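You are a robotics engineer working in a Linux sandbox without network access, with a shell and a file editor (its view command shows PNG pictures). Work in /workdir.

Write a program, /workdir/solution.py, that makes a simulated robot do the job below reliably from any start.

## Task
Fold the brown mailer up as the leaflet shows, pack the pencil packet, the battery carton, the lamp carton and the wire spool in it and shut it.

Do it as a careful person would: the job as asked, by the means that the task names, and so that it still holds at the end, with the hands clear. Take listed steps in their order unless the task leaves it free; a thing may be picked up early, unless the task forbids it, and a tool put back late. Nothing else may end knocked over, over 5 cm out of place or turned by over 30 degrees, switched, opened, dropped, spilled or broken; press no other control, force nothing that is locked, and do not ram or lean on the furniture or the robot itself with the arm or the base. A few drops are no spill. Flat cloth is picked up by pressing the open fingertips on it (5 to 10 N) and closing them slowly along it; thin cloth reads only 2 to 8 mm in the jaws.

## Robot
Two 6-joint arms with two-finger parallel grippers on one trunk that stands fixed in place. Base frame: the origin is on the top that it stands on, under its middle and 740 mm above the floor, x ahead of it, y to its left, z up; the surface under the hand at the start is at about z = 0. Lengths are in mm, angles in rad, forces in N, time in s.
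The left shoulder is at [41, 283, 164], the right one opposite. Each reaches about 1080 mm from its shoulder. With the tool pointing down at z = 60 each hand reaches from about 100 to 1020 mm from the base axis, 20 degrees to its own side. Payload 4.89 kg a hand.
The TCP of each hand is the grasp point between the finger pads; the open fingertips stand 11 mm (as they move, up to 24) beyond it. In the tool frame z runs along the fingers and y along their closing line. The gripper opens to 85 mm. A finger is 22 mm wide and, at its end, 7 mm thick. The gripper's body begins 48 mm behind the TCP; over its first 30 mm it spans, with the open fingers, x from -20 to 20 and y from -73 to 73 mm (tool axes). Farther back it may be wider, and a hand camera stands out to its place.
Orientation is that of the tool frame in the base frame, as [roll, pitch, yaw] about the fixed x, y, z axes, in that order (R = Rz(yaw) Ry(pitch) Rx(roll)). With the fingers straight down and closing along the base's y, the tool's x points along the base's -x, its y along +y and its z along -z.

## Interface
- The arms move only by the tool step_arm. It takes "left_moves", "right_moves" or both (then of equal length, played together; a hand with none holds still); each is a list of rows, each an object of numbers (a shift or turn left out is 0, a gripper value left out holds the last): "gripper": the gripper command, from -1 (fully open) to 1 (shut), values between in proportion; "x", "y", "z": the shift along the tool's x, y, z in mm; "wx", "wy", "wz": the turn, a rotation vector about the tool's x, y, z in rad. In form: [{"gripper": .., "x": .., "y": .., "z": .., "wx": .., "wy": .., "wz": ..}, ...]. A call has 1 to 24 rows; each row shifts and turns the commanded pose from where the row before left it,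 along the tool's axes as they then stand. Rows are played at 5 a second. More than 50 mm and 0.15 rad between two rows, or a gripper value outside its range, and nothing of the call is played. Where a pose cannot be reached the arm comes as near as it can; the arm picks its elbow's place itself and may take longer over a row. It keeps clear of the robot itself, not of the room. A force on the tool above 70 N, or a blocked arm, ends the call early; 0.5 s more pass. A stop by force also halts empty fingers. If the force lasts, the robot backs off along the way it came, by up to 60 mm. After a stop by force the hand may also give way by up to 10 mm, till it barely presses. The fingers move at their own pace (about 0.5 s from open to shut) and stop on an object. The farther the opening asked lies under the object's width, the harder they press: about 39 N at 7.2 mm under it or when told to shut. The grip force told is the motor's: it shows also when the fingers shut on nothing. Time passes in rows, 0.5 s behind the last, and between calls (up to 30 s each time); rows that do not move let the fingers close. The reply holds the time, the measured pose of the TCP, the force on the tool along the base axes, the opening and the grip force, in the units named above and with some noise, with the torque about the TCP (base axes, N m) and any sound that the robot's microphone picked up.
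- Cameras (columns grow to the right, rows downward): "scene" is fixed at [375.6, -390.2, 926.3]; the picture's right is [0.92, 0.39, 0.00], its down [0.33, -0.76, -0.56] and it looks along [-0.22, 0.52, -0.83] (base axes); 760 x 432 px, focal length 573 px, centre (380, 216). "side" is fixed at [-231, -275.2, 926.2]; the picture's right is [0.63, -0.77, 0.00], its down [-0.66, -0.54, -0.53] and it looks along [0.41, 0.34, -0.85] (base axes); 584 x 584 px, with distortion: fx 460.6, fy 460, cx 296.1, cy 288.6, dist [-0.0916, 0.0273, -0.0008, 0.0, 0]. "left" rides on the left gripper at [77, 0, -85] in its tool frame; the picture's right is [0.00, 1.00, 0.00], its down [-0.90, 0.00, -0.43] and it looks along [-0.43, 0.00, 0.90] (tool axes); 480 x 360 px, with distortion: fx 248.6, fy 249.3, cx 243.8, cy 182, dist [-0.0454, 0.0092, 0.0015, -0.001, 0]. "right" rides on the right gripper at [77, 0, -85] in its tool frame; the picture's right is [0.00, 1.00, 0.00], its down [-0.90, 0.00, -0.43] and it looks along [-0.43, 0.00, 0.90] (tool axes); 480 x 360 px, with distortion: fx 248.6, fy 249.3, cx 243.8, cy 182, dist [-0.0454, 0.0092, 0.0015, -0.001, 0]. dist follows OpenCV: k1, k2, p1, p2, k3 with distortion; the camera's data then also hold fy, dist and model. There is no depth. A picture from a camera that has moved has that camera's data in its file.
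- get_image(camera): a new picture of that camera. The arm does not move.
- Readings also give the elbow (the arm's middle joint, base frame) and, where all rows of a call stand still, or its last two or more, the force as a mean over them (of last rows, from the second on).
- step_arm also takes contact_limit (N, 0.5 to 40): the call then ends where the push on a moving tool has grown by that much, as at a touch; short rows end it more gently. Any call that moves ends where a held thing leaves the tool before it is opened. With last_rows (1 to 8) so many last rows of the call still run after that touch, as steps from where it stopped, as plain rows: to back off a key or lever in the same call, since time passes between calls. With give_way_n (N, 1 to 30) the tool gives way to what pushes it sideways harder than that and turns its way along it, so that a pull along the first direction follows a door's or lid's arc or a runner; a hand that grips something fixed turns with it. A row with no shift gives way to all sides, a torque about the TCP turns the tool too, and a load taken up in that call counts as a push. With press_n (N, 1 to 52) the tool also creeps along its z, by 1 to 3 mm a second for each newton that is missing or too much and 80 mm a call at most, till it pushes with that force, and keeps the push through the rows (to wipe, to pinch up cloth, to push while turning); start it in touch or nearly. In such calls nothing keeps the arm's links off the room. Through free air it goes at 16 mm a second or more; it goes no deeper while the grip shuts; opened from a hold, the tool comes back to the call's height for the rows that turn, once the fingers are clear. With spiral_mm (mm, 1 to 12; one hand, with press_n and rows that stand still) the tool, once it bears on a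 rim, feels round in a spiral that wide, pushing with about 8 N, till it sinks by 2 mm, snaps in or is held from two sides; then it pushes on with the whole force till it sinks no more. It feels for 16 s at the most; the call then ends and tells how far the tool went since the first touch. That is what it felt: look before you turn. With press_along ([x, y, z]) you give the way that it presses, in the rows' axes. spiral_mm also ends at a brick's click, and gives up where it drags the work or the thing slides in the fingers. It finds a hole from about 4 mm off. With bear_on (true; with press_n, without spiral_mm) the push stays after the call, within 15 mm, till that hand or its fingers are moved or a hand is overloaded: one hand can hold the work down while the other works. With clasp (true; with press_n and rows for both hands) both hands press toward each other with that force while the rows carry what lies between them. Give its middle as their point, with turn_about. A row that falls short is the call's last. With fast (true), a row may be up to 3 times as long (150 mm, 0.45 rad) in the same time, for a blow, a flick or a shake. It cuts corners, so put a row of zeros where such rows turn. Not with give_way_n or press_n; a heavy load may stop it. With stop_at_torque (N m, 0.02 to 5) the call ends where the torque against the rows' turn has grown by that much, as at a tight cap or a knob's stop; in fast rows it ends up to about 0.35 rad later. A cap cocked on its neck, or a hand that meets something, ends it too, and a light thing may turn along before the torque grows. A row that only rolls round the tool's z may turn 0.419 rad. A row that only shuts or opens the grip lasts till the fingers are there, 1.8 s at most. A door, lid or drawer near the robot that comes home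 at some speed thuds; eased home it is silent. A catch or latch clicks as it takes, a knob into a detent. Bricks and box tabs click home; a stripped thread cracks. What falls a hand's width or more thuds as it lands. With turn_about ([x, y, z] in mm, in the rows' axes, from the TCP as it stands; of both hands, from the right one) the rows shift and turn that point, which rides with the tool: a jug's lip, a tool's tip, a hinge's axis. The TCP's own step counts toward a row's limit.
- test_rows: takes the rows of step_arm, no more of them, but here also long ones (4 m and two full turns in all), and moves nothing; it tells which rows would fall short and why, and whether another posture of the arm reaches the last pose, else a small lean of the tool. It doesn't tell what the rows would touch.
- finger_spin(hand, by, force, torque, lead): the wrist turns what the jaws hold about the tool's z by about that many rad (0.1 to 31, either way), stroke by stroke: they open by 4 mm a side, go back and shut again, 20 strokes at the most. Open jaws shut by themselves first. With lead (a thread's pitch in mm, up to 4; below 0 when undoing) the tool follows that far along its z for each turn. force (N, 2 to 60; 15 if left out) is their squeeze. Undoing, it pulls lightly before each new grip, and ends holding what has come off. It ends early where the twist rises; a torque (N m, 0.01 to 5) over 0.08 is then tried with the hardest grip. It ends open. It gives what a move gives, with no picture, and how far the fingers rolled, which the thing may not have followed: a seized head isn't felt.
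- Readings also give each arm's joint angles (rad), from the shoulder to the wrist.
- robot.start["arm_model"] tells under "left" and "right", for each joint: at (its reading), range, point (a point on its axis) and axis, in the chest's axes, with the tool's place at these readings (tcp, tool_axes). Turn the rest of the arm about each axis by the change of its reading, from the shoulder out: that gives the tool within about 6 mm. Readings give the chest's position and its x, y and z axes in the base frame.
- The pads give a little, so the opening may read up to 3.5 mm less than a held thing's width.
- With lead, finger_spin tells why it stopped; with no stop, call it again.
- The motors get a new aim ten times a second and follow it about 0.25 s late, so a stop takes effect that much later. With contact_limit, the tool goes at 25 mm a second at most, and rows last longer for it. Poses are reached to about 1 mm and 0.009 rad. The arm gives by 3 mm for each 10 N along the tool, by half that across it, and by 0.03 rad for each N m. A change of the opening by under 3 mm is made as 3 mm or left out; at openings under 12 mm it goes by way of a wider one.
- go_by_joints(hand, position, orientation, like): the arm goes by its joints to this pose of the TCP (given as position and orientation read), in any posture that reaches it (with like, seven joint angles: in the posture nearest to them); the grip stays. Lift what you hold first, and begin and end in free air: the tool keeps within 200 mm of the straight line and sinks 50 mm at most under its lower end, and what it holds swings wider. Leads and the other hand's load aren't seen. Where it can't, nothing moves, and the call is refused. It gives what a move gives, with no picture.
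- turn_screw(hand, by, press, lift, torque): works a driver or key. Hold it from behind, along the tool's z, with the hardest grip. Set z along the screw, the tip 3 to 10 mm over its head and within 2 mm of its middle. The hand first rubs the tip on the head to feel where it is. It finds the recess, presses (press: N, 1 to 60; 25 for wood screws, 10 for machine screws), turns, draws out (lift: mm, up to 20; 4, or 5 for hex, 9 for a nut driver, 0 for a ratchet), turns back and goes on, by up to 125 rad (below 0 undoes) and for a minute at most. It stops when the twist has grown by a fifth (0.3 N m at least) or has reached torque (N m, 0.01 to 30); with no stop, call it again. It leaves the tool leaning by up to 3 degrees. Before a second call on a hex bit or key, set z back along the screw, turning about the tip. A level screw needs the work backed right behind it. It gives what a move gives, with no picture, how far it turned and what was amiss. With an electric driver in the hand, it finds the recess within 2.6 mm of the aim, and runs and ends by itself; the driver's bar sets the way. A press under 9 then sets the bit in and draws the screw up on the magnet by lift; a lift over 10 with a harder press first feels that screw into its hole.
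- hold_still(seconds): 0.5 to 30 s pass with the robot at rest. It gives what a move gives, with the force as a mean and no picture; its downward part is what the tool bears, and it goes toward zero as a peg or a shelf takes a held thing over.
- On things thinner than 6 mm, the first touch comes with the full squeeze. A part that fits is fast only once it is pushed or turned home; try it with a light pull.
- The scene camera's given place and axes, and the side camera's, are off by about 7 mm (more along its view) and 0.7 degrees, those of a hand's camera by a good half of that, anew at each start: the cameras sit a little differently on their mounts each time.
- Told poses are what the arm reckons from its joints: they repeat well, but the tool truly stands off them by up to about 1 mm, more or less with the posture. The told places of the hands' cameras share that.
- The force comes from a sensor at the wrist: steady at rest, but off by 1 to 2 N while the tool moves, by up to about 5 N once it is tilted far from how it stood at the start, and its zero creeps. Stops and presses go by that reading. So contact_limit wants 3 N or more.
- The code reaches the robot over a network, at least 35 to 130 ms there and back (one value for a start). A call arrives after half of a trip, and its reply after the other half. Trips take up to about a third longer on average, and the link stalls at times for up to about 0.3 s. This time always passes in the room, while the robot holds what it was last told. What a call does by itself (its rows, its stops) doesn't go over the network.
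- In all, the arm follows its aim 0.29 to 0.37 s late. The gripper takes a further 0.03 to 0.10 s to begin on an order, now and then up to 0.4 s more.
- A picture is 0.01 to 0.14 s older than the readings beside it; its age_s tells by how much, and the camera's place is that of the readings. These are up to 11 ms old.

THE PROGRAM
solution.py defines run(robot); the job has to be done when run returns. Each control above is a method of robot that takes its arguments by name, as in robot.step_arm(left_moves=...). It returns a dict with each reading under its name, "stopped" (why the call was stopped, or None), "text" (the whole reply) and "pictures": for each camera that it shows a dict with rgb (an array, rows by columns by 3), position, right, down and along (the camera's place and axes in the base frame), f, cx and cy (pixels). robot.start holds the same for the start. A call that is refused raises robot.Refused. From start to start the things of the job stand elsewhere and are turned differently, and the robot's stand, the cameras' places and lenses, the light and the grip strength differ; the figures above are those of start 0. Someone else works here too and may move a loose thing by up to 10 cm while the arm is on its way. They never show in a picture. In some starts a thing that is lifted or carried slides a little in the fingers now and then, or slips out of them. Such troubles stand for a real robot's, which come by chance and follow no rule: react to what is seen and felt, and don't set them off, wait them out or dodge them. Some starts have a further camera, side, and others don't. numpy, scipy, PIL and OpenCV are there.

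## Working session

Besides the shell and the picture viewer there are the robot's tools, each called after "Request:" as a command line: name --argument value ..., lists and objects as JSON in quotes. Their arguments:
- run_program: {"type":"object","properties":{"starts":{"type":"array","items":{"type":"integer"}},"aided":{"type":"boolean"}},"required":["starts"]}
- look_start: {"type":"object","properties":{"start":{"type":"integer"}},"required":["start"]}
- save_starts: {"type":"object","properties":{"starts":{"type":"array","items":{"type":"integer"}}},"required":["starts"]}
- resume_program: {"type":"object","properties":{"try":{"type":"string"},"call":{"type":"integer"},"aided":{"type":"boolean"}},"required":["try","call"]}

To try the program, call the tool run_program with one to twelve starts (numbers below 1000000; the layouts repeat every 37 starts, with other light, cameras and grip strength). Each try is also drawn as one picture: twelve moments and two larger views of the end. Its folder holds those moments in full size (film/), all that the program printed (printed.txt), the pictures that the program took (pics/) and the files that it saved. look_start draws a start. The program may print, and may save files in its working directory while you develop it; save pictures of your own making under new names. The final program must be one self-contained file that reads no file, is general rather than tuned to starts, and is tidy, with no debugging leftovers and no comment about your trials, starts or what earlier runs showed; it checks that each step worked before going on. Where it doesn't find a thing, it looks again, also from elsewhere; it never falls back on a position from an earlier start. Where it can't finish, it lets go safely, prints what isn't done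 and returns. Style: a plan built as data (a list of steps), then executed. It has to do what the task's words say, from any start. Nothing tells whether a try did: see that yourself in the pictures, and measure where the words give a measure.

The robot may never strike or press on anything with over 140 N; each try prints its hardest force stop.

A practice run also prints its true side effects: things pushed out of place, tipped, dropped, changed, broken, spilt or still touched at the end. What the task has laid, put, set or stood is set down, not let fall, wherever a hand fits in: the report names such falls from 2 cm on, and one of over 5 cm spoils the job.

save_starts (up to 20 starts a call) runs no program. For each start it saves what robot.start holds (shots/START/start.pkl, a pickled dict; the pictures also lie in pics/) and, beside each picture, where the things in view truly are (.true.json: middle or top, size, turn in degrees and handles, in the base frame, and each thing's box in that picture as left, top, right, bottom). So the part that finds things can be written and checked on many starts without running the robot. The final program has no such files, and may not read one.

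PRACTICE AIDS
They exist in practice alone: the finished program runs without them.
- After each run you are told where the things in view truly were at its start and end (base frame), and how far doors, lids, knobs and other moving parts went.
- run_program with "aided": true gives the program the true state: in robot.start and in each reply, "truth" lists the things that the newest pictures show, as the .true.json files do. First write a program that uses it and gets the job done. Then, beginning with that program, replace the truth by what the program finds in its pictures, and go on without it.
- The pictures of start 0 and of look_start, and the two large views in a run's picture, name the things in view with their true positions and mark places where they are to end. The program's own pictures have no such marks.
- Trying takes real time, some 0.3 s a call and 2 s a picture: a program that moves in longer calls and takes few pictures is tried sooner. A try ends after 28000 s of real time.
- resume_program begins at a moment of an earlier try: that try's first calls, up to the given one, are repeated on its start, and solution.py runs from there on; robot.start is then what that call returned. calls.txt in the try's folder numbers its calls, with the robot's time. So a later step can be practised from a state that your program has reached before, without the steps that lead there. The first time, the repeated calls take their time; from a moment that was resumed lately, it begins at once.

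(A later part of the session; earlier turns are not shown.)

View /workdir/tmp/a.png

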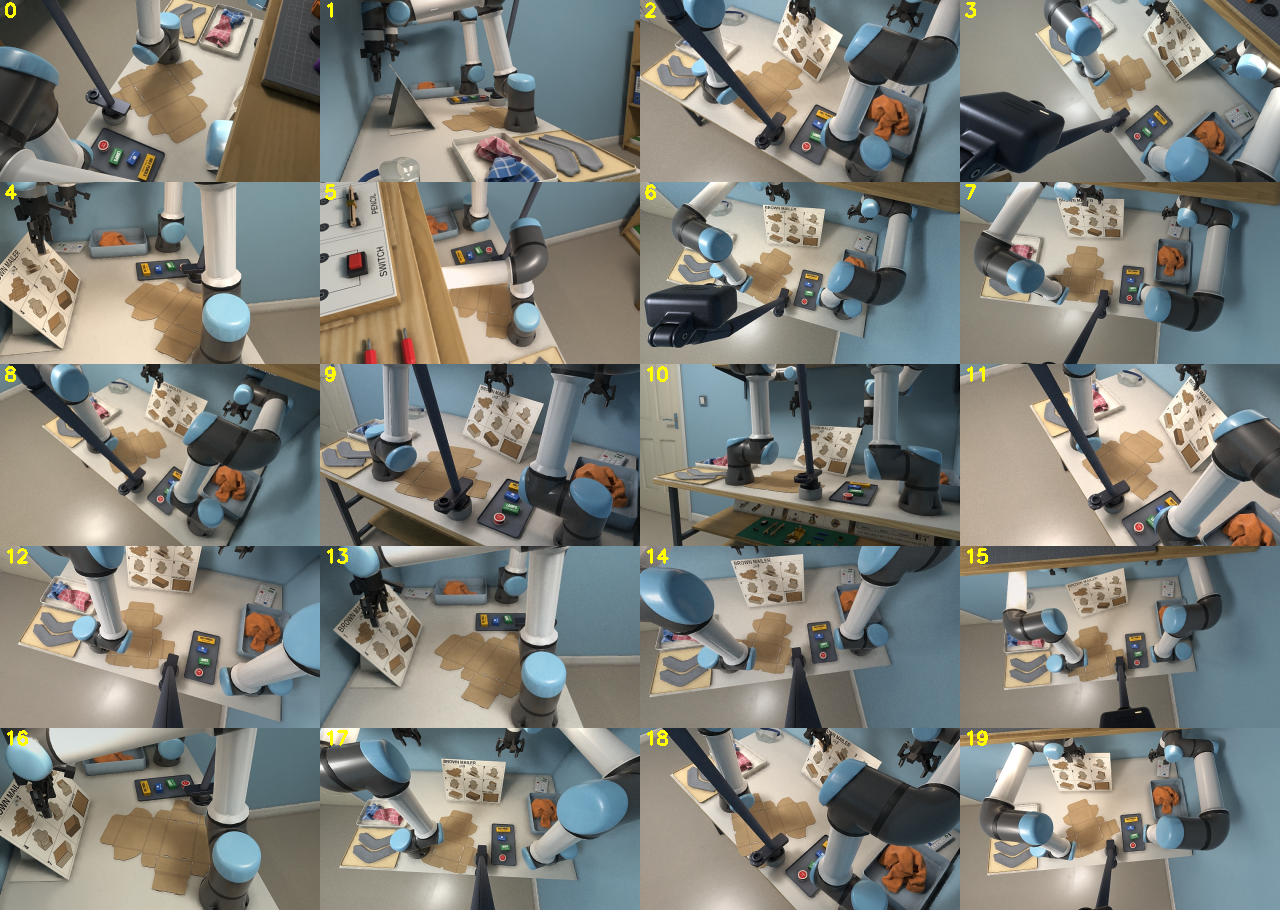

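```bash
cd /workdir; ls; ls dev; wc -l dev/*.py
```

```text
dev
pics
runs
shots
solution.py
start0
tmp
L
S
b1
base0.py
base1.py
cam.py
devjob.py
harness.py
kin.py
localsim.py
mk
motion.py
reach.py
steps.py
t0.py
t1.py
t10.py
t2.py
t3.py
t4.py
t5.py
t6.py
t7.py
t8.py
t9.py
   31 dev/base0.py
   57 dev/base1.py
   12 dev/cam.py
   57 dev/devjob.py
   18 dev/harness.py
   38 dev/kin.py
  248 dev/localsim.py
  207 dev/motion.py
   24 dev/reach.py
  431 dev/steps.py
   11 dev/t0.py
    7 dev/t1.py
    6 dev/t10.py
    7 dev/t2.py
    9 dev/t3.py
   13 dev/t4.py
    5 dev/t5.py
   17 dev/t6.py
   11 dev/t7.py
   11 dev/t8.py
    6 dev/t9.py
 1226 total
```

```bash
cd /workdir; cat dev/motion.py
```

```text
import re

import cv2
import numpy as np

HANDS = ('left', 'right')
OPEN = 85.0


class Trouble(Exception):
    """A step did not go as planned."""


# ---------------------------------------------------------------- poses

def turn(vector):
    """Rotation matrix of a rotation vector in degrees."""
    return cv2.Rodrigues(np.radians(np.array(vector, float)))[0]


def turn_vector(matrix):
    return cv2.Rodrigues(matrix)[0].ravel()


def unit(angle):
    return np.array([np.cos(np.radians(angle)), np.sin(np.radians(angle))])


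def wrap(angle, period=360.0):
    return (angle + period / 2) % period - period / 2


def tip_length(gap):
    """How far the fingertips stand beyond the TCP at this opening."""
    return np.sqrt(57.5 ** 2 - (gap / 2 - 5.7) ** 2) - 33.3


def attitude(pose):
    """Tool axes of a pose: [x, y, z of the fingertips, yaw, lean to x, lean to y, opening]."""
    return turn([-pose[5], pose[4], 0]) @ turn([0, 0, pose[3]]) @ np.diag([-1.0, 1.0, -1.0])


def tool_frame(pose):
    axes = attitude(pose)
    return pose[:3] - tip_length(pose[6]) * axes[:, 2], axes


def raised(pose, z):
    return np.r_[pose[:2], z, pose[3:]]


class Place:
    """A frame on the table; for the mailer, u points to the lid and v to the left."""

    def __init__(self, x, y, angle):
        self.xy = np.array([x, y], float)
        self.angle = float(angle)
        self.axes = turn([0, 0, angle])[:2, :2]

    def at(self, u, v, z, yaw=0.0, lean=(0.0, 0.0), gap=0.0):
        return np.r_[self.xy + self.axes @ [u, v], z, yaw + self.angle, self.axes @ lean, gap]

    def local(self, point):
        return self.axes.T @ (np.asarray(point)[:2] - self.xy)

    def shifted(self, u, v, turned=0.0):
        return Place(*(self.xy + self.axes @ [u, v]), self.angle + turned)

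    def toward(self, other, share):
        return Place(*(self.xy + share * (other.xy - self.xy)), self.angle + share * (other.angle - self.angle))


TABLE = Place(0, 0, 0)


# ---------------------------------------------------------------- the two hands

class Hands:
    """Moves the hands through lists of poses and keeps track of where they were sent."""

    def __init__(self, robot):
        self.robot = robot
        self.reading = robot.start
        self.heard = ''
        self.pressing = set()
        self.carrying = False
        self.pose = {hand: np.r_[np.zeros(6), OPEN] for hand in HANDS}
        for hand in HANDS:
            self.pose[hand] = self.measured(hand)

    def measured(self, hand):
        roll, pitch, yaw = np.degrees(self.reading[hand + '_orientation'])
        axes = turn([0, 0, yaw]) @ turn([0, pitch, 0]) @ turn([roll, 0, 0])
        back = -axes[:, 2]
        lean = back[:2] * np.degrees(1 / np.sinc(np.arccos(min(back[2], 1.0)) / np.pi))
        camera = turn([lean[1], -lean[0], 0]) @ -axes[:, 0]
        old = self.pose[hand]
        yaw = old[3] + wrap(np.degrees(np.arctan2(camera[1], camera[0])) - old[3])
        return np.r_[self.reading[hand + '_position'] - tip_length(old[6]) * back, yaw, lean, old[6]]

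    def force(self, hand):
        return np.array(self.reading[hand + '_force'])

    def opening(self, hand):
        return self.reading[hand + '_gripper_width']

    def move(self, step=45.0, touch=None, **paths):
        """Pass through the poses given for each hand; True if a touch ended the move."""
        self.pressing -= set(paths)
        tracks = {hand: [self.pose[hand]] for hand in paths}
        for goals in zip(*paths.values()):
            count = max(self.rows_needed(tracks[hand][-1], goal, step) for hand, goal in zip(paths, goals))
            for hand, goal in zip(paths, goals):
                tracks[hand] += list(np.linspace(tracks[hand][-1], goal, count + 1)[1:])
        rows = {hand: [self.row(a, b) for a, b in zip(track, track[1:])] for hand, track in tracks.items()}
        total = len(next(iter(rows.values())))
        for first in range(0, total, 24):
            last = min(first + 24, total)
            call = {hand + '_moves': rows[hand][first:last] for hand in rows}
            if touch:
                call['contact_limit'] = touch
            self.reading = self.robot.step_arm(**call)
            self.heard += self.reading['text']
            for hand in rows:
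                self.pose[hand] = tracks[hand][last]
            stopped = self.reading['stopped']
            if stopped:
                done = first + int((re.findall(r'row (\d+)', stopped) or [1])[0])
                for hand in rows:
                    self.pose[hand] = tracks[hand][min(done, total)]
                let_go = 'left the tool' in stopped
                harmless = not self.carrying if let_go else bool(touch)
                self.after_stop(harmless)
                if not harmless:
                    raise Trouble(stopped)
                if not let_go:
                    return True
                return self.move(step, touch, **{hand: track[min(done, total):] for hand, track in tracks.items()})
            for hand in rows:
                if self.is_astray(hand):
                    self.pose[hand] = self.measured(hand)
                    raise Trouble(f'the {hand} hand fell short of its pose')
        return False

    def after_stop(self, press_again):
        """A stop leaves both hands where they are; one that held the work down takes up its push again."""
        holding = {hand: [self.pose[hand]] for hand in self.pressing}
        for hand in HANDS:
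            self.pose[hand] = self.measured(hand)
        self.pressing = set()
        if holding and press_again:
            self.move(step=4, **holding)
            self.pressing = set(holding)

    def is_astray(self, hand):
        miss = np.linalg.norm(self.measured(hand)[:3] - self.pose[hand][:3])
        return miss > 5 + 0.4 * np.linalg.norm(self.force(hand))

    @staticmethod
    def rows_needed(start, goal, step):
        change = goal - start
        angle = np.hypot(abs(change[3]), np.linalg.norm(change[4:6]))
        return int(max(1, np.ceil(np.linalg.norm(change[:3]) / step), np.ceil(angle / min(7.0, 0.5 * step))))

    @staticmethod
    def row(start, goal):
        (p0, r0), (p1, r1) = tool_frame(start), tool_frame(goal)
        values = np.r_[r0.T @ (p1 - p0), turn_vector(r0.T @ r1)]
        row = dict(zip(('x', 'y', 'z', 'wx', 'wy', 'wz'), map(float, values)))
        row['gripper'] = float(np.clip(1 - goal[6] / 42.6, -1, 1))
        return row

    def travel(self, over, **goals):
        """Go up to a height, across, and down to the goals."""
        paths = {}
        for hand, goal in goals.items():
            now = self.pose[hand]
            paths[hand] = [raised(now, max(now[2], over)), raised(goal, max(goal[2], over)), goal]
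        self.move(**paths)

    def lift(self, hand, z):
        self.move(**{hand: [raised(self.pose[hand], z)]})

    def press(self, hand, force=20.0, brace=(0.0, 0.0)):
        """Lower the fingertips onto the card till they hold it down; gives the height they are sent to."""
        pose, zero = self.pose[hand], self.force(hand)
        corner = resting(raised(pose, 0))[2]
        self.move(step=8, **{hand: [raised(pose, corner + 9), raised(pose, corner + 1)]})
        for _ in range(5):
            excess = self.force(hand) - zero - (*brace, force)
            if np.linalg.norm(excess) < 3.5:
                self.pressing.add(hand)
                return self.pose[hand][2] - corner
            self.move(step=3, **{hand: [self.pose[hand] + np.r_[excess / (4, 4, 2.8), np.zeros(4)]]})
        raise Trouble('the card could not be held down')

    def grip(self, hand, least, most):
        """Shut the fingers firmly on something whose thickness lies in this range."""
        shut = np.r_[self.pose[hand][:6], 0]
        for _ in range(3):
            self.move(**{hand: [shut]})
            width = self.opening(hand)
            if self.reading[hand + '_finger_force'] > 28:
                break
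            self.move(**{hand: [np.r_[shut[:6], max(width + 6, 12)]]})
        if not least <= width <= most:
            raise Trouble(f'the {hand} fingers shut to {width:.0f} mm')
```

```bash
cd /workdir; cat dev/steps.py
```

```text
# ---------------------------------------------------------------- folding

FINGER = 11.0           # half the width of a finger
FLAT_PLACE = Place(115, 200, -12)
WALL_PLACE = Place(266, 192, -14)
PACK_PLACE = Place(245, 62, -18)
SIDE = {'left': 1, 'right': -1}


job_note = lambda text: None


def other(hand):
    return 'right' if hand == 'left' else 'left'


def by_edge(pose, side=1):
    """Shift a pose so that the fingertips' edge away from the camera (-1) or toward it (1) is at its point."""
    return np.r_[pose[:3] - side * FINGER * attitude(pose)[:, 0], pose[3:]]


def resting(pose):
    """Raise a leaning pose so that the lowest corner of the shut fingertips is at its height."""
    axes = attitude(pose)
    return raised(pose, pose[2] + FINGER * abs(axes[2, 0]) + 7.5 * abs(axes[2, 1]))


def rub_up(hands, hand, crease, length, yaw, force=9.0, top=55):
    """Lift a flat flap by rubbing a fingertip up its edge; crease.u points out along the flap.

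    Gives how much farther out than expected the edge was felt."""
    def finger(out, z):
        return crease.at(FINGER + out, 0, z, yaw)

    def push():
        return (hands.force(hand) - zero)[:2] @ crease.axes[:, 0]

    hands.travel(80, **{hand: finger(length + 8, 20)})
    zero = hands.force(hand)
    hands.move(step=8, **{hand: [finger(length + 8, 4), finger(length + 8, -1)]})
    table = hands.measured(hand)[2]
    reach = length + 7.5
    while push() < force - 1:
        reach -= min(2.0, (force - push()) / 4)
        if reach < length - 14:
            raise Trouble('the edge of the card was not felt')
        hands.move(step=3, **{hand: [finger(reach, table - 0.1)]})
    shift = crease.local(hands.measured(hand))[0] - FINGER - length
    job_note('bite %.1f shift %.1f' % (length + shift - reach, shift))
    way = [finger(*(reach - shift) * unit(angle) + (shift, table)) for angle in range(5, top + 1, 5)]
    hands.move(step=length / 10, **{hand: way[:5]})
    job_note('rubbed')
    if push() < 1.5:
        raise Trouble('the flap slipped off the finger')
    hands.move(step=length / 10, **{hand: way[5:]})
    job_note('rubbed')
    return shift


def push_over(length, top):
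    """(distance from the crease, height) of a fingertip that slips behind a lifted flap and pushes it over."""
    radius = 0.73 * length
    arc = [radius * unit(angle) + 1.5 * unit(angle - 90) + (0, 1.5) for angle in np.linspace(90, top, int(top - 80) // 10 + 1)]
    return [(0.33 * length, radius + 1), (0.13 * length, radius)] + arc


def slide_blank(job):
    """Draw the flat blank away from the leaflet till a finger has room at the end of its tuck flap."""
    hands, box = job.hands, job.box
    excess = box.at(309, 0, 0)[0] - 380
    if excess > 0:
        start = box.at(178, -30, 20, 90)
        hands.travel(120, right=start)
        start[2] = hands.press('right', 12)
        hands.move(step=15, right=[start - np.r_[(excess + 10) / 0.72, np.zeros(6)]])
        hands.lift('right', 30)
        job.note('dragged')


def lift_flap(job):
    hands, box = job.hands, job.box
    v = np.clip(-20 - 1.2 * box.angle, -40, 10)
    hands.travel(60, right=resting(TABLE.at(*box.at(158, v, 30)[:3], 90 + box.angle, (-18, -18))))
    hands.press('right')
    box = job.box = box.shifted(rub_up(hands, 'left', box.shifted(237, v), 54, 0), 0)
    job.note('flap lifted')
    crease = box.shifted(237 + FINGER, v)
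    hands.move(step=12, left=[crease.at(d, np.interp(d, [-10, 30], [25, 0]), z) for d, z in push_over(54, 110)])
    job.note('flap pushed')
    hands.move(step=15, left=[crease.at(30, 25, 45), crease.at(30, 25, 75)])


def lid_point(box, wall, lid, depth, v=0.0, gap=0.0, tilt=0.0):
    """Pose of the left hand over the lid's end, for these directions of the back wall and the lid."""
    u, z = np.array([59.3, 1.5]) + 63.1 * unit(wall) + 114.6 * unit(lid) - depth * unit(lid - tilt)
    return box.at(u, v, z, -90, (90 - lid + tilt, 0), gap)


def stand_lid(job):
    hands, box = job.hands, job.box
    v = 45
    hands.travel(75, left=box.at(245, v, 7, -90, gap=70))
    hands.move(step=4, left=[box.at(237, v, 7, -90, gap=30), box.at(237, v, 7, -90), box.at(237, v, 7, -90)])
    job.note('flap gripped %.1f' % hands.opening('left'))
    hands.move(right=[raised(hands.pose['right'], 25), box.at(78, -55, 25, 30, (-10, -15))])
    hands.move(step=15, left=[box.toward(FLAT_PLACE, share).at(237, v, 8, -90) for share in np.linspace(0.2, 1, 5)],
               right=[box.toward(FLAT_PLACE, share).at(78, -55, 25, 30, (-10, -15)) for share in np.linspace(0.2, 1, 5)])
    box = job.box = FLAT_PLACE
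    job.note('placed')
    hands.press('right', 14)
    hands.move(step=15, left=[box.at(122.4 + 114.6 * unit(a)[0], v, 7 + 114.6 * unit(a)[1], -90) for a in np.arange(7.5, 91, 7.5)])
    job.note('lid up')
    hands.move(step=5, left=[lid_point(box, 0, 90, -5, v, 12), lid_point(box, 0, 90, -5, v, 12), lid_point(box, 0, 90, 14, v, 12)])
    job.note('slid down')
    hands.move(left=[lid_point(box, 0, 90, 14, v)])
    job.note('first')
    hands.grip('left', 1.5, 6)
    job.note('lid gripped %.1f' % hands.opening('left'))
    hands.lift('right', 25)


def raise_back_wall(job):
    hands, box = job.hands, job.box
    v = 45
    holder = resting(WALL_PLACE.at(-3, -15, 20, 20, (-18, -12)))
    hands.move(step=20, left=[lid_point(WALL_PLACE, 1, 90, 14, v)], right=[holder])
    box = job.box = WALL_PLACE
    hands.press('right')
    job.note('at wall place')
    rising = [(wall, 90, wall / 6) for wall in range(10, 91, 10)] + [(105, 87, 15), (115, 85, 10), (125, 84, 5)]
    hands.move(step=10, left=[lid_point(box, wall, lid, 14, v, tilt=tilt) for wall, lid, tilt in rising])
    job.note('over')
    hands.move(right=[raised(holder, 15), holder + [-50, -90, 30, 0, 0, 0, 0]])
    hands.move(step=6, left=[lid_point(box, wall, lid, 14, v, tilt=3) for wall, lid in ((140, 87), (152, 90), (163, 92))])
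    job.note('pressed')
    hands.move(step=8, left=[lid_point(box, wall, lid, 14, v) for wall, lid in ((150, 90), (135, 87), (120, 83), (105, 78), (85, 68))])
    job.note('back')
    hands.move(left=[lid_point(box, 85, 68, 14, v, 30), lid_point(box, 85, 68, 14, v, 60), lid_point(box, 85, 68, -75, v, 60)])
    job.note('let go')
    job.box = box.shifted(-5, 0)


def raise_front_wall(job):
    hands, box = job.hands, job.box
    hands.move(right=[box.at(-90, -110, 80, 90), box.at(-120, -90, 80, 180)])
    hands.travel(250, left=box.at(17, 13, 25, -12, (4, 10)))
    hands.press('left', 36, 8 * box.axes[:, 0])
    job.note('held')
    box = job.box = box.shifted(-rub_up(hands, 'right', box.shifted(-59, -55, 180), 60.5, 0, 13), 0)
    way = []
    for d, z in push_over(60.5, 166):
        share = np.interp(d, [-10, 30], [1, 0])
        way.append(box.at(-59 - FINGER - d, -55 - 15 * share, z + 2 * share, 180, (0, -18 * share)))
    hands.move(step=10, right=way)
    job.note('wall pushed')
    hands.move(step=12, right=way[-2:1:-1])
    hands.move(step=3, right=[way[1], way[0]])
    hands.move(right=[way[0] + [-10, -20, 40, 0, 0, 0, 0]])
    job.note('wall left')


def hold_floor(job, hand):
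    """Stand the shut fingers on the floor of the box, on their own side, and press."""
    hands = job.hands
    hands.travel(95, **{hand: job.box.at(2, 48 if hand == 'left' else -142, 25)})
    hands.press(hand, 30)


def backed(pose, distance):
    """The pose drawn back along the fingers."""
    return np.r_[pose[:3] - distance * attitude(pose)[:, 2], pose[3:]]


def against(box, point, normal, yaw, lean, overlap=30.0):
    """Pose of shut fingers that touch a panel at a point; normal points from the panel to them."""
    pose = box.at(*point, yaw, lean)
    normal = np.r_[box.axes @ normal[:2], normal[2]]
    x, y, z = attitude(pose).T @ normal
    pose[:3] += normal * (1.5 + FINGER * abs(x) + 7.5 * abs(y) + overlap * max(z, 0))
    return pose


# The yaw and the lean (along u, outward) of the hand that folds an ear: as it starts, and from half way on.
EAR_ATTITUDES = {('right', -1): ((90, 0, 5), (0, 0, 14)), ('right', 1): ((90, -10, 28), (0, 0, 12)),
                 ('left', -1): ((0, 25, 0), (0, 18, 4)), ('left', 1): ((90, -12, 28), (0, 0, 4))}


def fold_ear(job, hand, end):
    """Push an ear round its upright crease till it nearly lies on its wall; end is -1 in front, 1 at the back."""
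    hands, box, side = job.hands, job.box, SIDE[hand]
    first, last = np.array(EAR_ATTITUDES[hand, end]) * (-side, 1, side)
    up, inward, out = np.array([[end * 0.34, 0, 0.94], [-end * 0.94, 0, 0.34], [0, side, 0]])

    def finger(angle):
        along, normal = unit(angle) @ [out, inward], unit(angle - 90) @ [out, inward]
        point = (end * 59, side * 94.5, 1.5) + np.interp(angle, [0, 60, 100, 140], [40, 24, 16, 9]) * up + 42 * along
        yaw, *lean = first + np.interp(angle, [10, 80], [0, 1]) * (last - first)
        return against(box, point, normal, yaw, lean, 16)

    start = finger(-26)
    hands.travel(110, **{hand: backed(start, 70) if end > 0 else start})
    hands.move(step=15, **{hand: [start] + [finger(angle) for angle in np.linspace(-5, 162, 11)]})
    job.note('ear pushed')
    hands.move(step=15, **{hand: [finger(angle) for angle in (145, 128, 110, 90, 68)] + [backed(finger(60), 80)]})
    job.note('ear left')


def rolling(box, side, outer, inner, reach, lean, gap=None, yaw=0):
    """Pose with the inner fingertip on the inner wall, so far from its crease, for these directions of both walls."""
    point = 62.8 * unit(outer) + 7.5 * unit(outer + 12) + reach * unit(inner) + 1.5 * unit(inner - 90) + (0, 1.5)
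    point += np.interp(inner, [140, 165], [np.interp(yaw, [0, 45], [7.5, FINGER]), 0]) * unit(-lean)
    gap = (1.5 - point[0]) / unit(lean)[0] if gap is None else gap
    d, z = point + gap / 2 * unit(-lean)
    return box.at(0, side * (98.2 + d), z, -side * yaw, (0, side * lean), gap)


def raise_side(job, hand):
    hands, box, side = job.hands, job.box, SIDE[hand]
    shift = rub_up(hands, hand, box.shifted(0, side * 168.5, side * 90), 60, -180 * side, 8, 45)
    box = job.box = box.shifted(0, side * shift)
    job.note('side lifted %.1f' % shift)
    way = [(0, 52, 58, 12, 0, 90), (0, 58, 48, 22, 0, 90), (0, 64, 36, 28, 0, 90), (0, 68, 26, 28, 0, 90), (15, 83, 25, 28, 0, 90), (30, 98, 24, 28, 0, 90),
           (42, 110, 24, 28, 0, 45), (55, 121, 24, 28, 0), (70, 138, 29, 28, 40), (82, 154, 33, 28, 42), (90, 170, 33, 27), (90, 190, 34, 20)]
    for point in way:
        hands.move(step=10, **{hand: [rolling(box, side, *point)]}); job.note(str(point))


def square_walls(job):
    """Draw the two left ears together with the open fingertips, which stands both walls upright, and bear on them."""
    hands, box = job.hands, job.box

    def tips(gap, clear):
        return box.at(0, 96, np.interp(gap, [10, 23, 46, 67, 85], [49.5, 53.5, 61, 65, 67]) + clear, -90, (0, -8), gap)

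    hands.move(left=[raised(hands.pose['left'], 90), tips(OPEN, 25)])
    hands.move(step=5, left=[tips(OPEN, 5), tips(OPEN, -5)])
    job.note('landed')
    for gaps in np.split(np.linspace(81, 13, 18), 3):
        hands.move(left=[tips(gap, -5) for gap in gaps])
        job.note('drawn')
    hands.pressing.add('left')


def sink_side(job, hand):
    """Swing the inner wall down and squeeze it near the floor, so that its tabs slide to their slots."""
    hands, box, side = job.hands, job.box, SIDE[hand]
    for point in ((205, 40, 14), (218, 45, 8), (230, 49, 3), (240, 52, 0)):
        hands.move(step=10, **{hand: [rolling(box, side, 90, *point)]}); job.note(str(point))
    for gap in (31, 26, 21, 17, 13, 6):
        hands.move(step=10, **{hand: [box.at(0, side * (99.7 - max(gap, 10.5) / 2), 15, gap=gap)]}); job.note(str(gap))


def click_side(job, hand):
    hands, box, side = job.hands, job.box, SIDE[hand]
    hands.move(**{hand: [box.at(0, side * 94.5, 15, gap=24)]})
    hands.lift(hand, 80)
    hands.move(**{hand: [box.at(0, side * 87, 80)]})
    hands.move(step=3, **{hand: [box.at(0, side * 87, 55)]})
    job.note('pressed')
    hands.lift(hand, 80)


def carry_box(job):
    hands, box = job.hands, job.box
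    hands.move(right=[box.at(0, -94.5, 80, gap=36)])
    hands.move(step=20, right=[box.at(0, -94.5, 32, gap=36)])
    hands.grip('right', 6, 13)
    job.note('gripped')
    hands.move(step=15, right=[box.toward(PACK_PLACE, share).at(0, -94.5, 32.5) for share in np.linspace(0, 1, 5)])
    job.box = PACK_PLACE
    hands.move(step=3, right=[PACK_PLACE.at(0, -94.5, 25)])
    hands.pressing.add('right')
    job.note('moved')


def flatten_ear(job, end):
    """Press a left ear flat on its upright wall, so that it springs back no farther than square."""
    hands, box = job.hands, job.box

    def finger(angle):
        axes = np.array([[0, 1, 0], [-end, 0, 0]])
        point = (end * 59, 94.5, 24) + 42 * unit(angle) @ axes
        return against(box, point, unit(angle - 90) @ axes, 0, (-18 * end, 4), 0)

    hands.travel(90, left=finger(48))
    hands.move(step=15, left=[finger(angle) for angle in np.linspace(60, 176, 8)])
    job.note('ear pushed')
    hands.move(step=15, left=[finger(angle) for angle in (150, 128, 110, 90, 68)] + [raised(finger(60), 90)])
    job.note('ear left')


ITEMS = {'pencil packet': (94, 32, 17), 'lamp carton': (60, 36, 18), 'battery carton': (53, 30, 19), 'wire spool': (40, 40, 19)}


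def pack(job, name, u, v, tilt):
    hands, box = job.hands, job.box
    width = ITEMS[name][1]
    item = job.find(name)

    def holding(place, z, gap=0.0):
        return resting(place.at(0, 0, z, 0, (-tilt, 0), gap))

    hands.travel(110, right=holding(item, 60, width + 14))
    hands.move(step=15, right=[holding(item, 8, width + 14)])
    hands.grip('right', width - 4, width + 3)
    job.note('gripped ' + name)
    hands.carrying = True
    hands.travel(120, right=holding(box.shifted(u, v), 85))
    hands.move(step=20, right=[holding(box.shifted(u, v), 14)])
    hands.move(step=3, touch=5, right=[holding(box.shifted(u, v), 3)])
    job.note('down %.1f' % hands.pose['right'][2])
    hands.carrying = False
    hands.move(right=[np.r_[hands.pose['right'][:6], width + 9]])
    hands.lift('right', 90)


def spread(job):
    """Push the two packed things apart with the backs of the fingers."""
    hands, box = job.hands, job.box
    hands.move(right=[box.at(4, 1.5, 90)])
    hands.move(step=15, right=[box.at(4, 1.5, 13)])
    hands.move(right=[box.at(4, 1.5, 13, gap=gap) for gap in (20, 40, 64)])
    job.note('spread')
    hands.move(right=[box.at(4, 1.5, 13, gap=50)])
    hands.lift('right', 90)


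HINGE = np.array([61.0, 64.6])      # the lid's crease on the upright back wall
LID = 114.6


def hold_lid(job, hand):
    """Slip the fingers down over the tuck flap and take the lid by its end, upright."""
    hands, box, side = job.hands, job.box, SIDE[hand]

    def over(u, z, gap):
        return box.at(u, side * 58, z, -90 * side, (0, 8 * side), gap)

    top = HINGE[1] + LID
    hands.travel(top + 70, **{hand: over(82, top + 70, OPEN)})
    hands.move(step=15, **{hand: [over(82, top + 25, OPEN)]})
    hands.move(step=5, **{hand: [over(72, top + 20, 45), over(HINGE[0], top + 15, 14)]})
    hands.move(step=6, **{hand: [over(HINGE[0], top - 11, 14)]})
    hands.grip(hand, 1.5, 6)
    job.note('lid held')


def fold_wing(job, hand):
    """Push a wing of the upright lid round its crease and press it flat on the lid."""
    hands, box, side = job.hands, job.box, SIDE[hand]
    axes = np.array([[0, side, 0], [-1, 0, 0]])

    def finger(angle):
        point = (HINGE[0], side * 87, HINGE[1] + 68) + 41 * unit(angle) @ axes
        lean = (np.interp(angle, [30, 120], [0, -18]), side * np.interp(angle, [60, 150], [20, 12]))
        return against(box, point, unit(angle - 90) @ axes, 0, lean, 18)

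    hands.travel(190, **{hand: finger(-28)})
    hands.move(step=15, **{hand: [finger(angle) for angle in np.linspace(-8, 178, 12)]})
    job.note('wing pushed')
    hands.move(step=15, **{hand: [finger(angle) for angle in (150, 128, 110, 90, 68)] + [backed(finger(55), 60)]})
    job.note('wing left')


def leave_lid(job, hand):
    hands = job.hands
    hands.move(**{hand: [np.r_[hands.pose[hand][:6], 50]]})
    hands.lift(hand, 250)


def flap_point(lid, flap, reach):
    """(u, z) of a point on the tuck flap, for these directions of the lid and the flap."""
    return HINGE + LID * unit(lid) + reach * unit(flap)


def steady_box(job):
    """Bear on the outer edge of the left wall, clear of the lid's way."""
    hands, box = job.hands, job.box
    hands.travel(110, left=box.at(-10, 102, 80, -90, (0, 24)))
    hands.move(step=3, left=[box.at(-10, 102, 58, -90, (0, 24))])
    hands.pressing.add('left')
    job.note('steadied')


def bend_flap(job):
    """With the right fingers on the tuck flap alone, tip the lid back and the flap forward."""
    hands, box = job.hands, job.box

    def holding(lid, flap, gap=0.0, reach=26):
        u, z = flap_point(lid, flap, reach)
        return box.at(u, -40, z, 90, (90 - flap, 0), gap)

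    hands.move(right=[np.r_[hands.pose['right'][:6], 14]])
    hands.move(step=10, right=[holding(90, 90, 14)])
    hands.grip('right', 1.5, 6)
    job.note('flap held')
    steady_box(job)
    hands.move(step=14, right=[holding(90 - 62 * share, 90 + 56 * share) for share in np.linspace(0.125, 1, 8)])
    job.note('flap bent')
    hands.move(step=14, right=[holding(lid, flap) for lid, flap in ((45, 140), (60, 135), (75, 135))])
    hands.move(right=[holding(75, 135, 40)])
    hands.move(right=[holding(75, 135, 40, 85)])
    job.note('flap left')


def closing(box, lid, bend, reach, lean):
    """Pose with one fingertip on the outside of the bent tuck flap and the other behind or on the lid."""
    point = flap_point(lid, lid + bend, reach) + 1.5 * unit(lid + bend - 90)
    across = unit(-lean)
    slope = across @ unit(lid - 90)
    gap = min(62.0, (1.5 - (point - HINGE) @ unit(lid - 90)) / max(slope, 0.01))
    u, z = point + gap / 2 * across
    return box.at(u, -25, z, 90, (lean, 0), gap)


def shut_lid(job):
    hands, box = job.hands, job.box
    way = [(62, 50, 40, 10), (80, 60, 40, 10), (95, 66, 40, 10), (108, 76, 40, 8), (118, 90, 39, 4), (126, 102, 37, -2), (135, 110, 35, -8), (145, 112, 33, -14), (153, 112, 31, -18), (159, 111, 29, -20)]
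    first = closing(box, *way[0]) + np.r_[box.axes @ (28, 0), np.zeros(5)]
    hands.travel(255, right=first)
    for point in way:
        hands.move(step=10, right=[closing(box, *point)]); job.note(str(point))


def come_out(job):
    """Bring the hands over the leaflet and out from under the shelf."""
    hands = job.hands
    hands.move(**{hand: [raised(hands.pose[hand], 290)] for hand in HANDS})
    hands.move(left=[TABLE.at(340, 300, 290, gap=OPEN)], right=[TABLE.at(340, -160, 290, gap=OPEN)])
```

```bash
cd /workdir; cat dev/devjob.py dev/mk dev/L dev/S; cat dev/harness.py
```

```text
np.set_printoptions(suppress=True, linewidth=200)


class Counter:
    def __init__(self, robot): self._r = robot; self.calls = 0; self.start = robot.start; self.Refused = robot.Refused
    def __getattr__(self, name):
        f = getattr(self._r, name)
        def call(*a, **k):
            self.calls += name != 'report'
            return f(*a, **k)
        return call


class DevJob:
    hide = False
    def check(self, name):
        st = dict(calls=self.robot.calls, pose={h: p.tolist() for h, p in self.hands.pose.items()}, box=[*self.box.xy.tolist(), self.box.angle])
        if self.out: open(name + '.state', 'w').write(repr(st)); self.log('CHECK', name, 'call', self.robot.calls)
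    def resume(self, st):
        self.robot.calls = st['calls']; self.hands.pose = {h: np.array(p) for h, p in st['pose'].items()}; self.box = Place(*st['box'])
    def __init__(self, robot, out=None):
        robot = Counter(robot); globals()['job_note'] = self.note
        self.robot = robot; self.hands = Hands(robot); self.out = out; self.box = None; self.marks = []
        self.verbose = False; inner = self.hands.move
        def move(*a, **k):
            try: return inner(*a, **k)
            finally:
                if self.verbose:
                    H = self.hands
                    self.note('   ' + ' '.join('%s%s%s w%.1f' % (h[0], np.round(H.pose[h][:3], 1), np.round(H.measured(h)[:3] - H.pose[h][:3], 1), H.opening(h)) for h in HANDS if h in k or np.linalg.norm(H.force(h)) > 4) + ' ' + (H.reading['stopped'] or '')[:self.verbose])
        self.hands.move = move
    def log(self, *a):
        print(*a, file=self.out, flush=True)
    def true_box(self):
        t = [t for t in self.hands.reading['truth'] if t['name'] == 'brown mailer'][0]
        return Place(*t['centre'][:2], wrap(t['yaw'] + 90))
    def find(self, name):
        t = [t for t in self.pic('side')['truth'] if t['name'] == name][0]
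        return Place(*t['centre'][:2], 90 + (wrap(t['yaw'] - 90, 180) if 'spool' not in name else 0))
    def items(self):
        for t in self.hands.reading['truth']:
            if t['name'] in ITEMS: self.log('   ', t['name'], np.round(self.true_box().local(t['centre'])), t['centre'][2], round(wrap(t['yaw'] - self.box.angle, 180)), t.get('tilt'))
    def note(self, text=''):
        r = self.hands.reading; T = {t['name']: t for t in r.get('truth', [])}; m = T.get('brown mailer'); self.marks.append(r['clock'])
        ang = ' '.join('%s=%.0f' % (''.join(w[0] for w in n.split()[2:]), t['now']) for n, t in T.items() if 'now' in t and 'mailer' in n and abs(t['now']) > 0.5 and not (self.hide and ('wall' in n or 'ear' in n) and abs(t['now'] - 90) < 6.5))
        where = '(%.0f %.0f %.0f|%.0f t%.0f)' % (*m['centre'], wrap(m['yaw'] + 90), m.get('tilt', 0)) if m else ''
        f = ' '.join('%s%s' % (h[0].upper(), np.round(self.hands.force(h)).astype(int)) + ('w%.1f/%.0f' % (self.hands.opening(h), r[h + '_finger_force']) if 1 < self.hands.opening(h) and r[h + '_finger_force'] > 3 else '') for h in HANDS)
        snd = [l for l in self.hands.heard.split('\n') if any(w in l.lower() for w in ('sound', 'click', 'heard', 'thud'))]; self.hands.heard = ''
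        self.log('%.1f' % r['clock'], text, where, ang, f, snd or '', self.robot.report() if self.out is None else '')
    def pic(self, cam, name=None):
        import pickle
        r = self.robot.get_image(camera=cam)
        if name:
            pickle.dump(r, open(name + '.pkl', 'wb')); cv2.imwrite(name + '.png', r['pictures'][cam]['rgb'][:, :, ::-1])
        if 'truth' in r: self.hands.reading['truth'] = r['truth']
        return r
#!/bin/bash
# usage: mk [run-number state-name] < body of run()
cd /workdir/dev; { cat motion.py steps.py devjob.py; echo; echo; echo 'def run(robot):'; echo "    job = DevJob(robot, open('log.txt', 'w')); hands = job.hands"
if [ -n "$1" ]; then echo "    job.resume($(cat ../runs/$1*/$2.state))"; fi
echo '    try:'; sed 's/^/        /'; echo '    except Trouble as e:'; echo "        job.log('TROUBLE', e, [l[:260] for l in hands.reading['text'].split('\\n') if not l.startswith(('left_','right_','chest','clock'))][:3]); job.note('trouble')"; } > ../solution.py
#!/bin/bash
cat $(ls -d /workdir/runs/* | tail -1)/log.txt
#!/bin/bash
# strip of film frames of the newest run
cd /workdir; ls $(ls -d runs/* | tail -1)/film
import sys,time,os; sys.path.insert(0,'/workdir/dev')
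from localsim import *
import types
np.set_printoptions(precision=1,suppress=True,linewidth=200)
def load():
    m=types.ModuleType('main'); src=''.join(open('/workdir/dev/'+f).read() for f in('motion.py','steps.py','devjob.py')); exec(compile(src,'main','exec'),m.__dict__); return m
def sheet(r,times=None,n=12,az=-90,el=8,at=None,scale=.9,cols=4,name='a',arms=False,t0=0,t1=1e9,W=400,Hh=330):
    F=[f for f in r.film if t0<=f[0]<=t1]; T=np.array([f[0] for f in F])
    if times is None: times=np.linspace(T[0],T[-1],n)
    ims=[]
    for t in times:
        f=F[np.argmin(abs(T-t))]; c=f[1][r.m.geom('base').id]*1000+np.array(at if at is not None else [60,0,120.])
        for a,e in zip(np.atleast_1d(az),np.atleast_1d(el)): ims.append(r.draw(f,c,a,e,scale,W,Hh,arms=arms))
    while len(ims)%cols: ims.append(ims[0]*0)
    cv2.imwrite(f'/workdir/tmp/{name}.png',np.vstack([np.hstack(ims[i:i+cols]) for i in range(0,len(ims),cols)]))
def store(name,r,job): pickle.dump((r.save(),job.hands.pose,(*job.box.xy,job.box.angle)),open(f'/workdir/tmp/{name}.st','wb'))
def restore(m,name):
    b,pose,box=pickle.load(open(f'/workdir/tmp/{name}.st','rb')); r=LocalRobot.load(b); job=m.DevJob(r); job.hands.pose=pose; job.box=m.Place(*box); r.film=[]; r.report(); return r,job
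```

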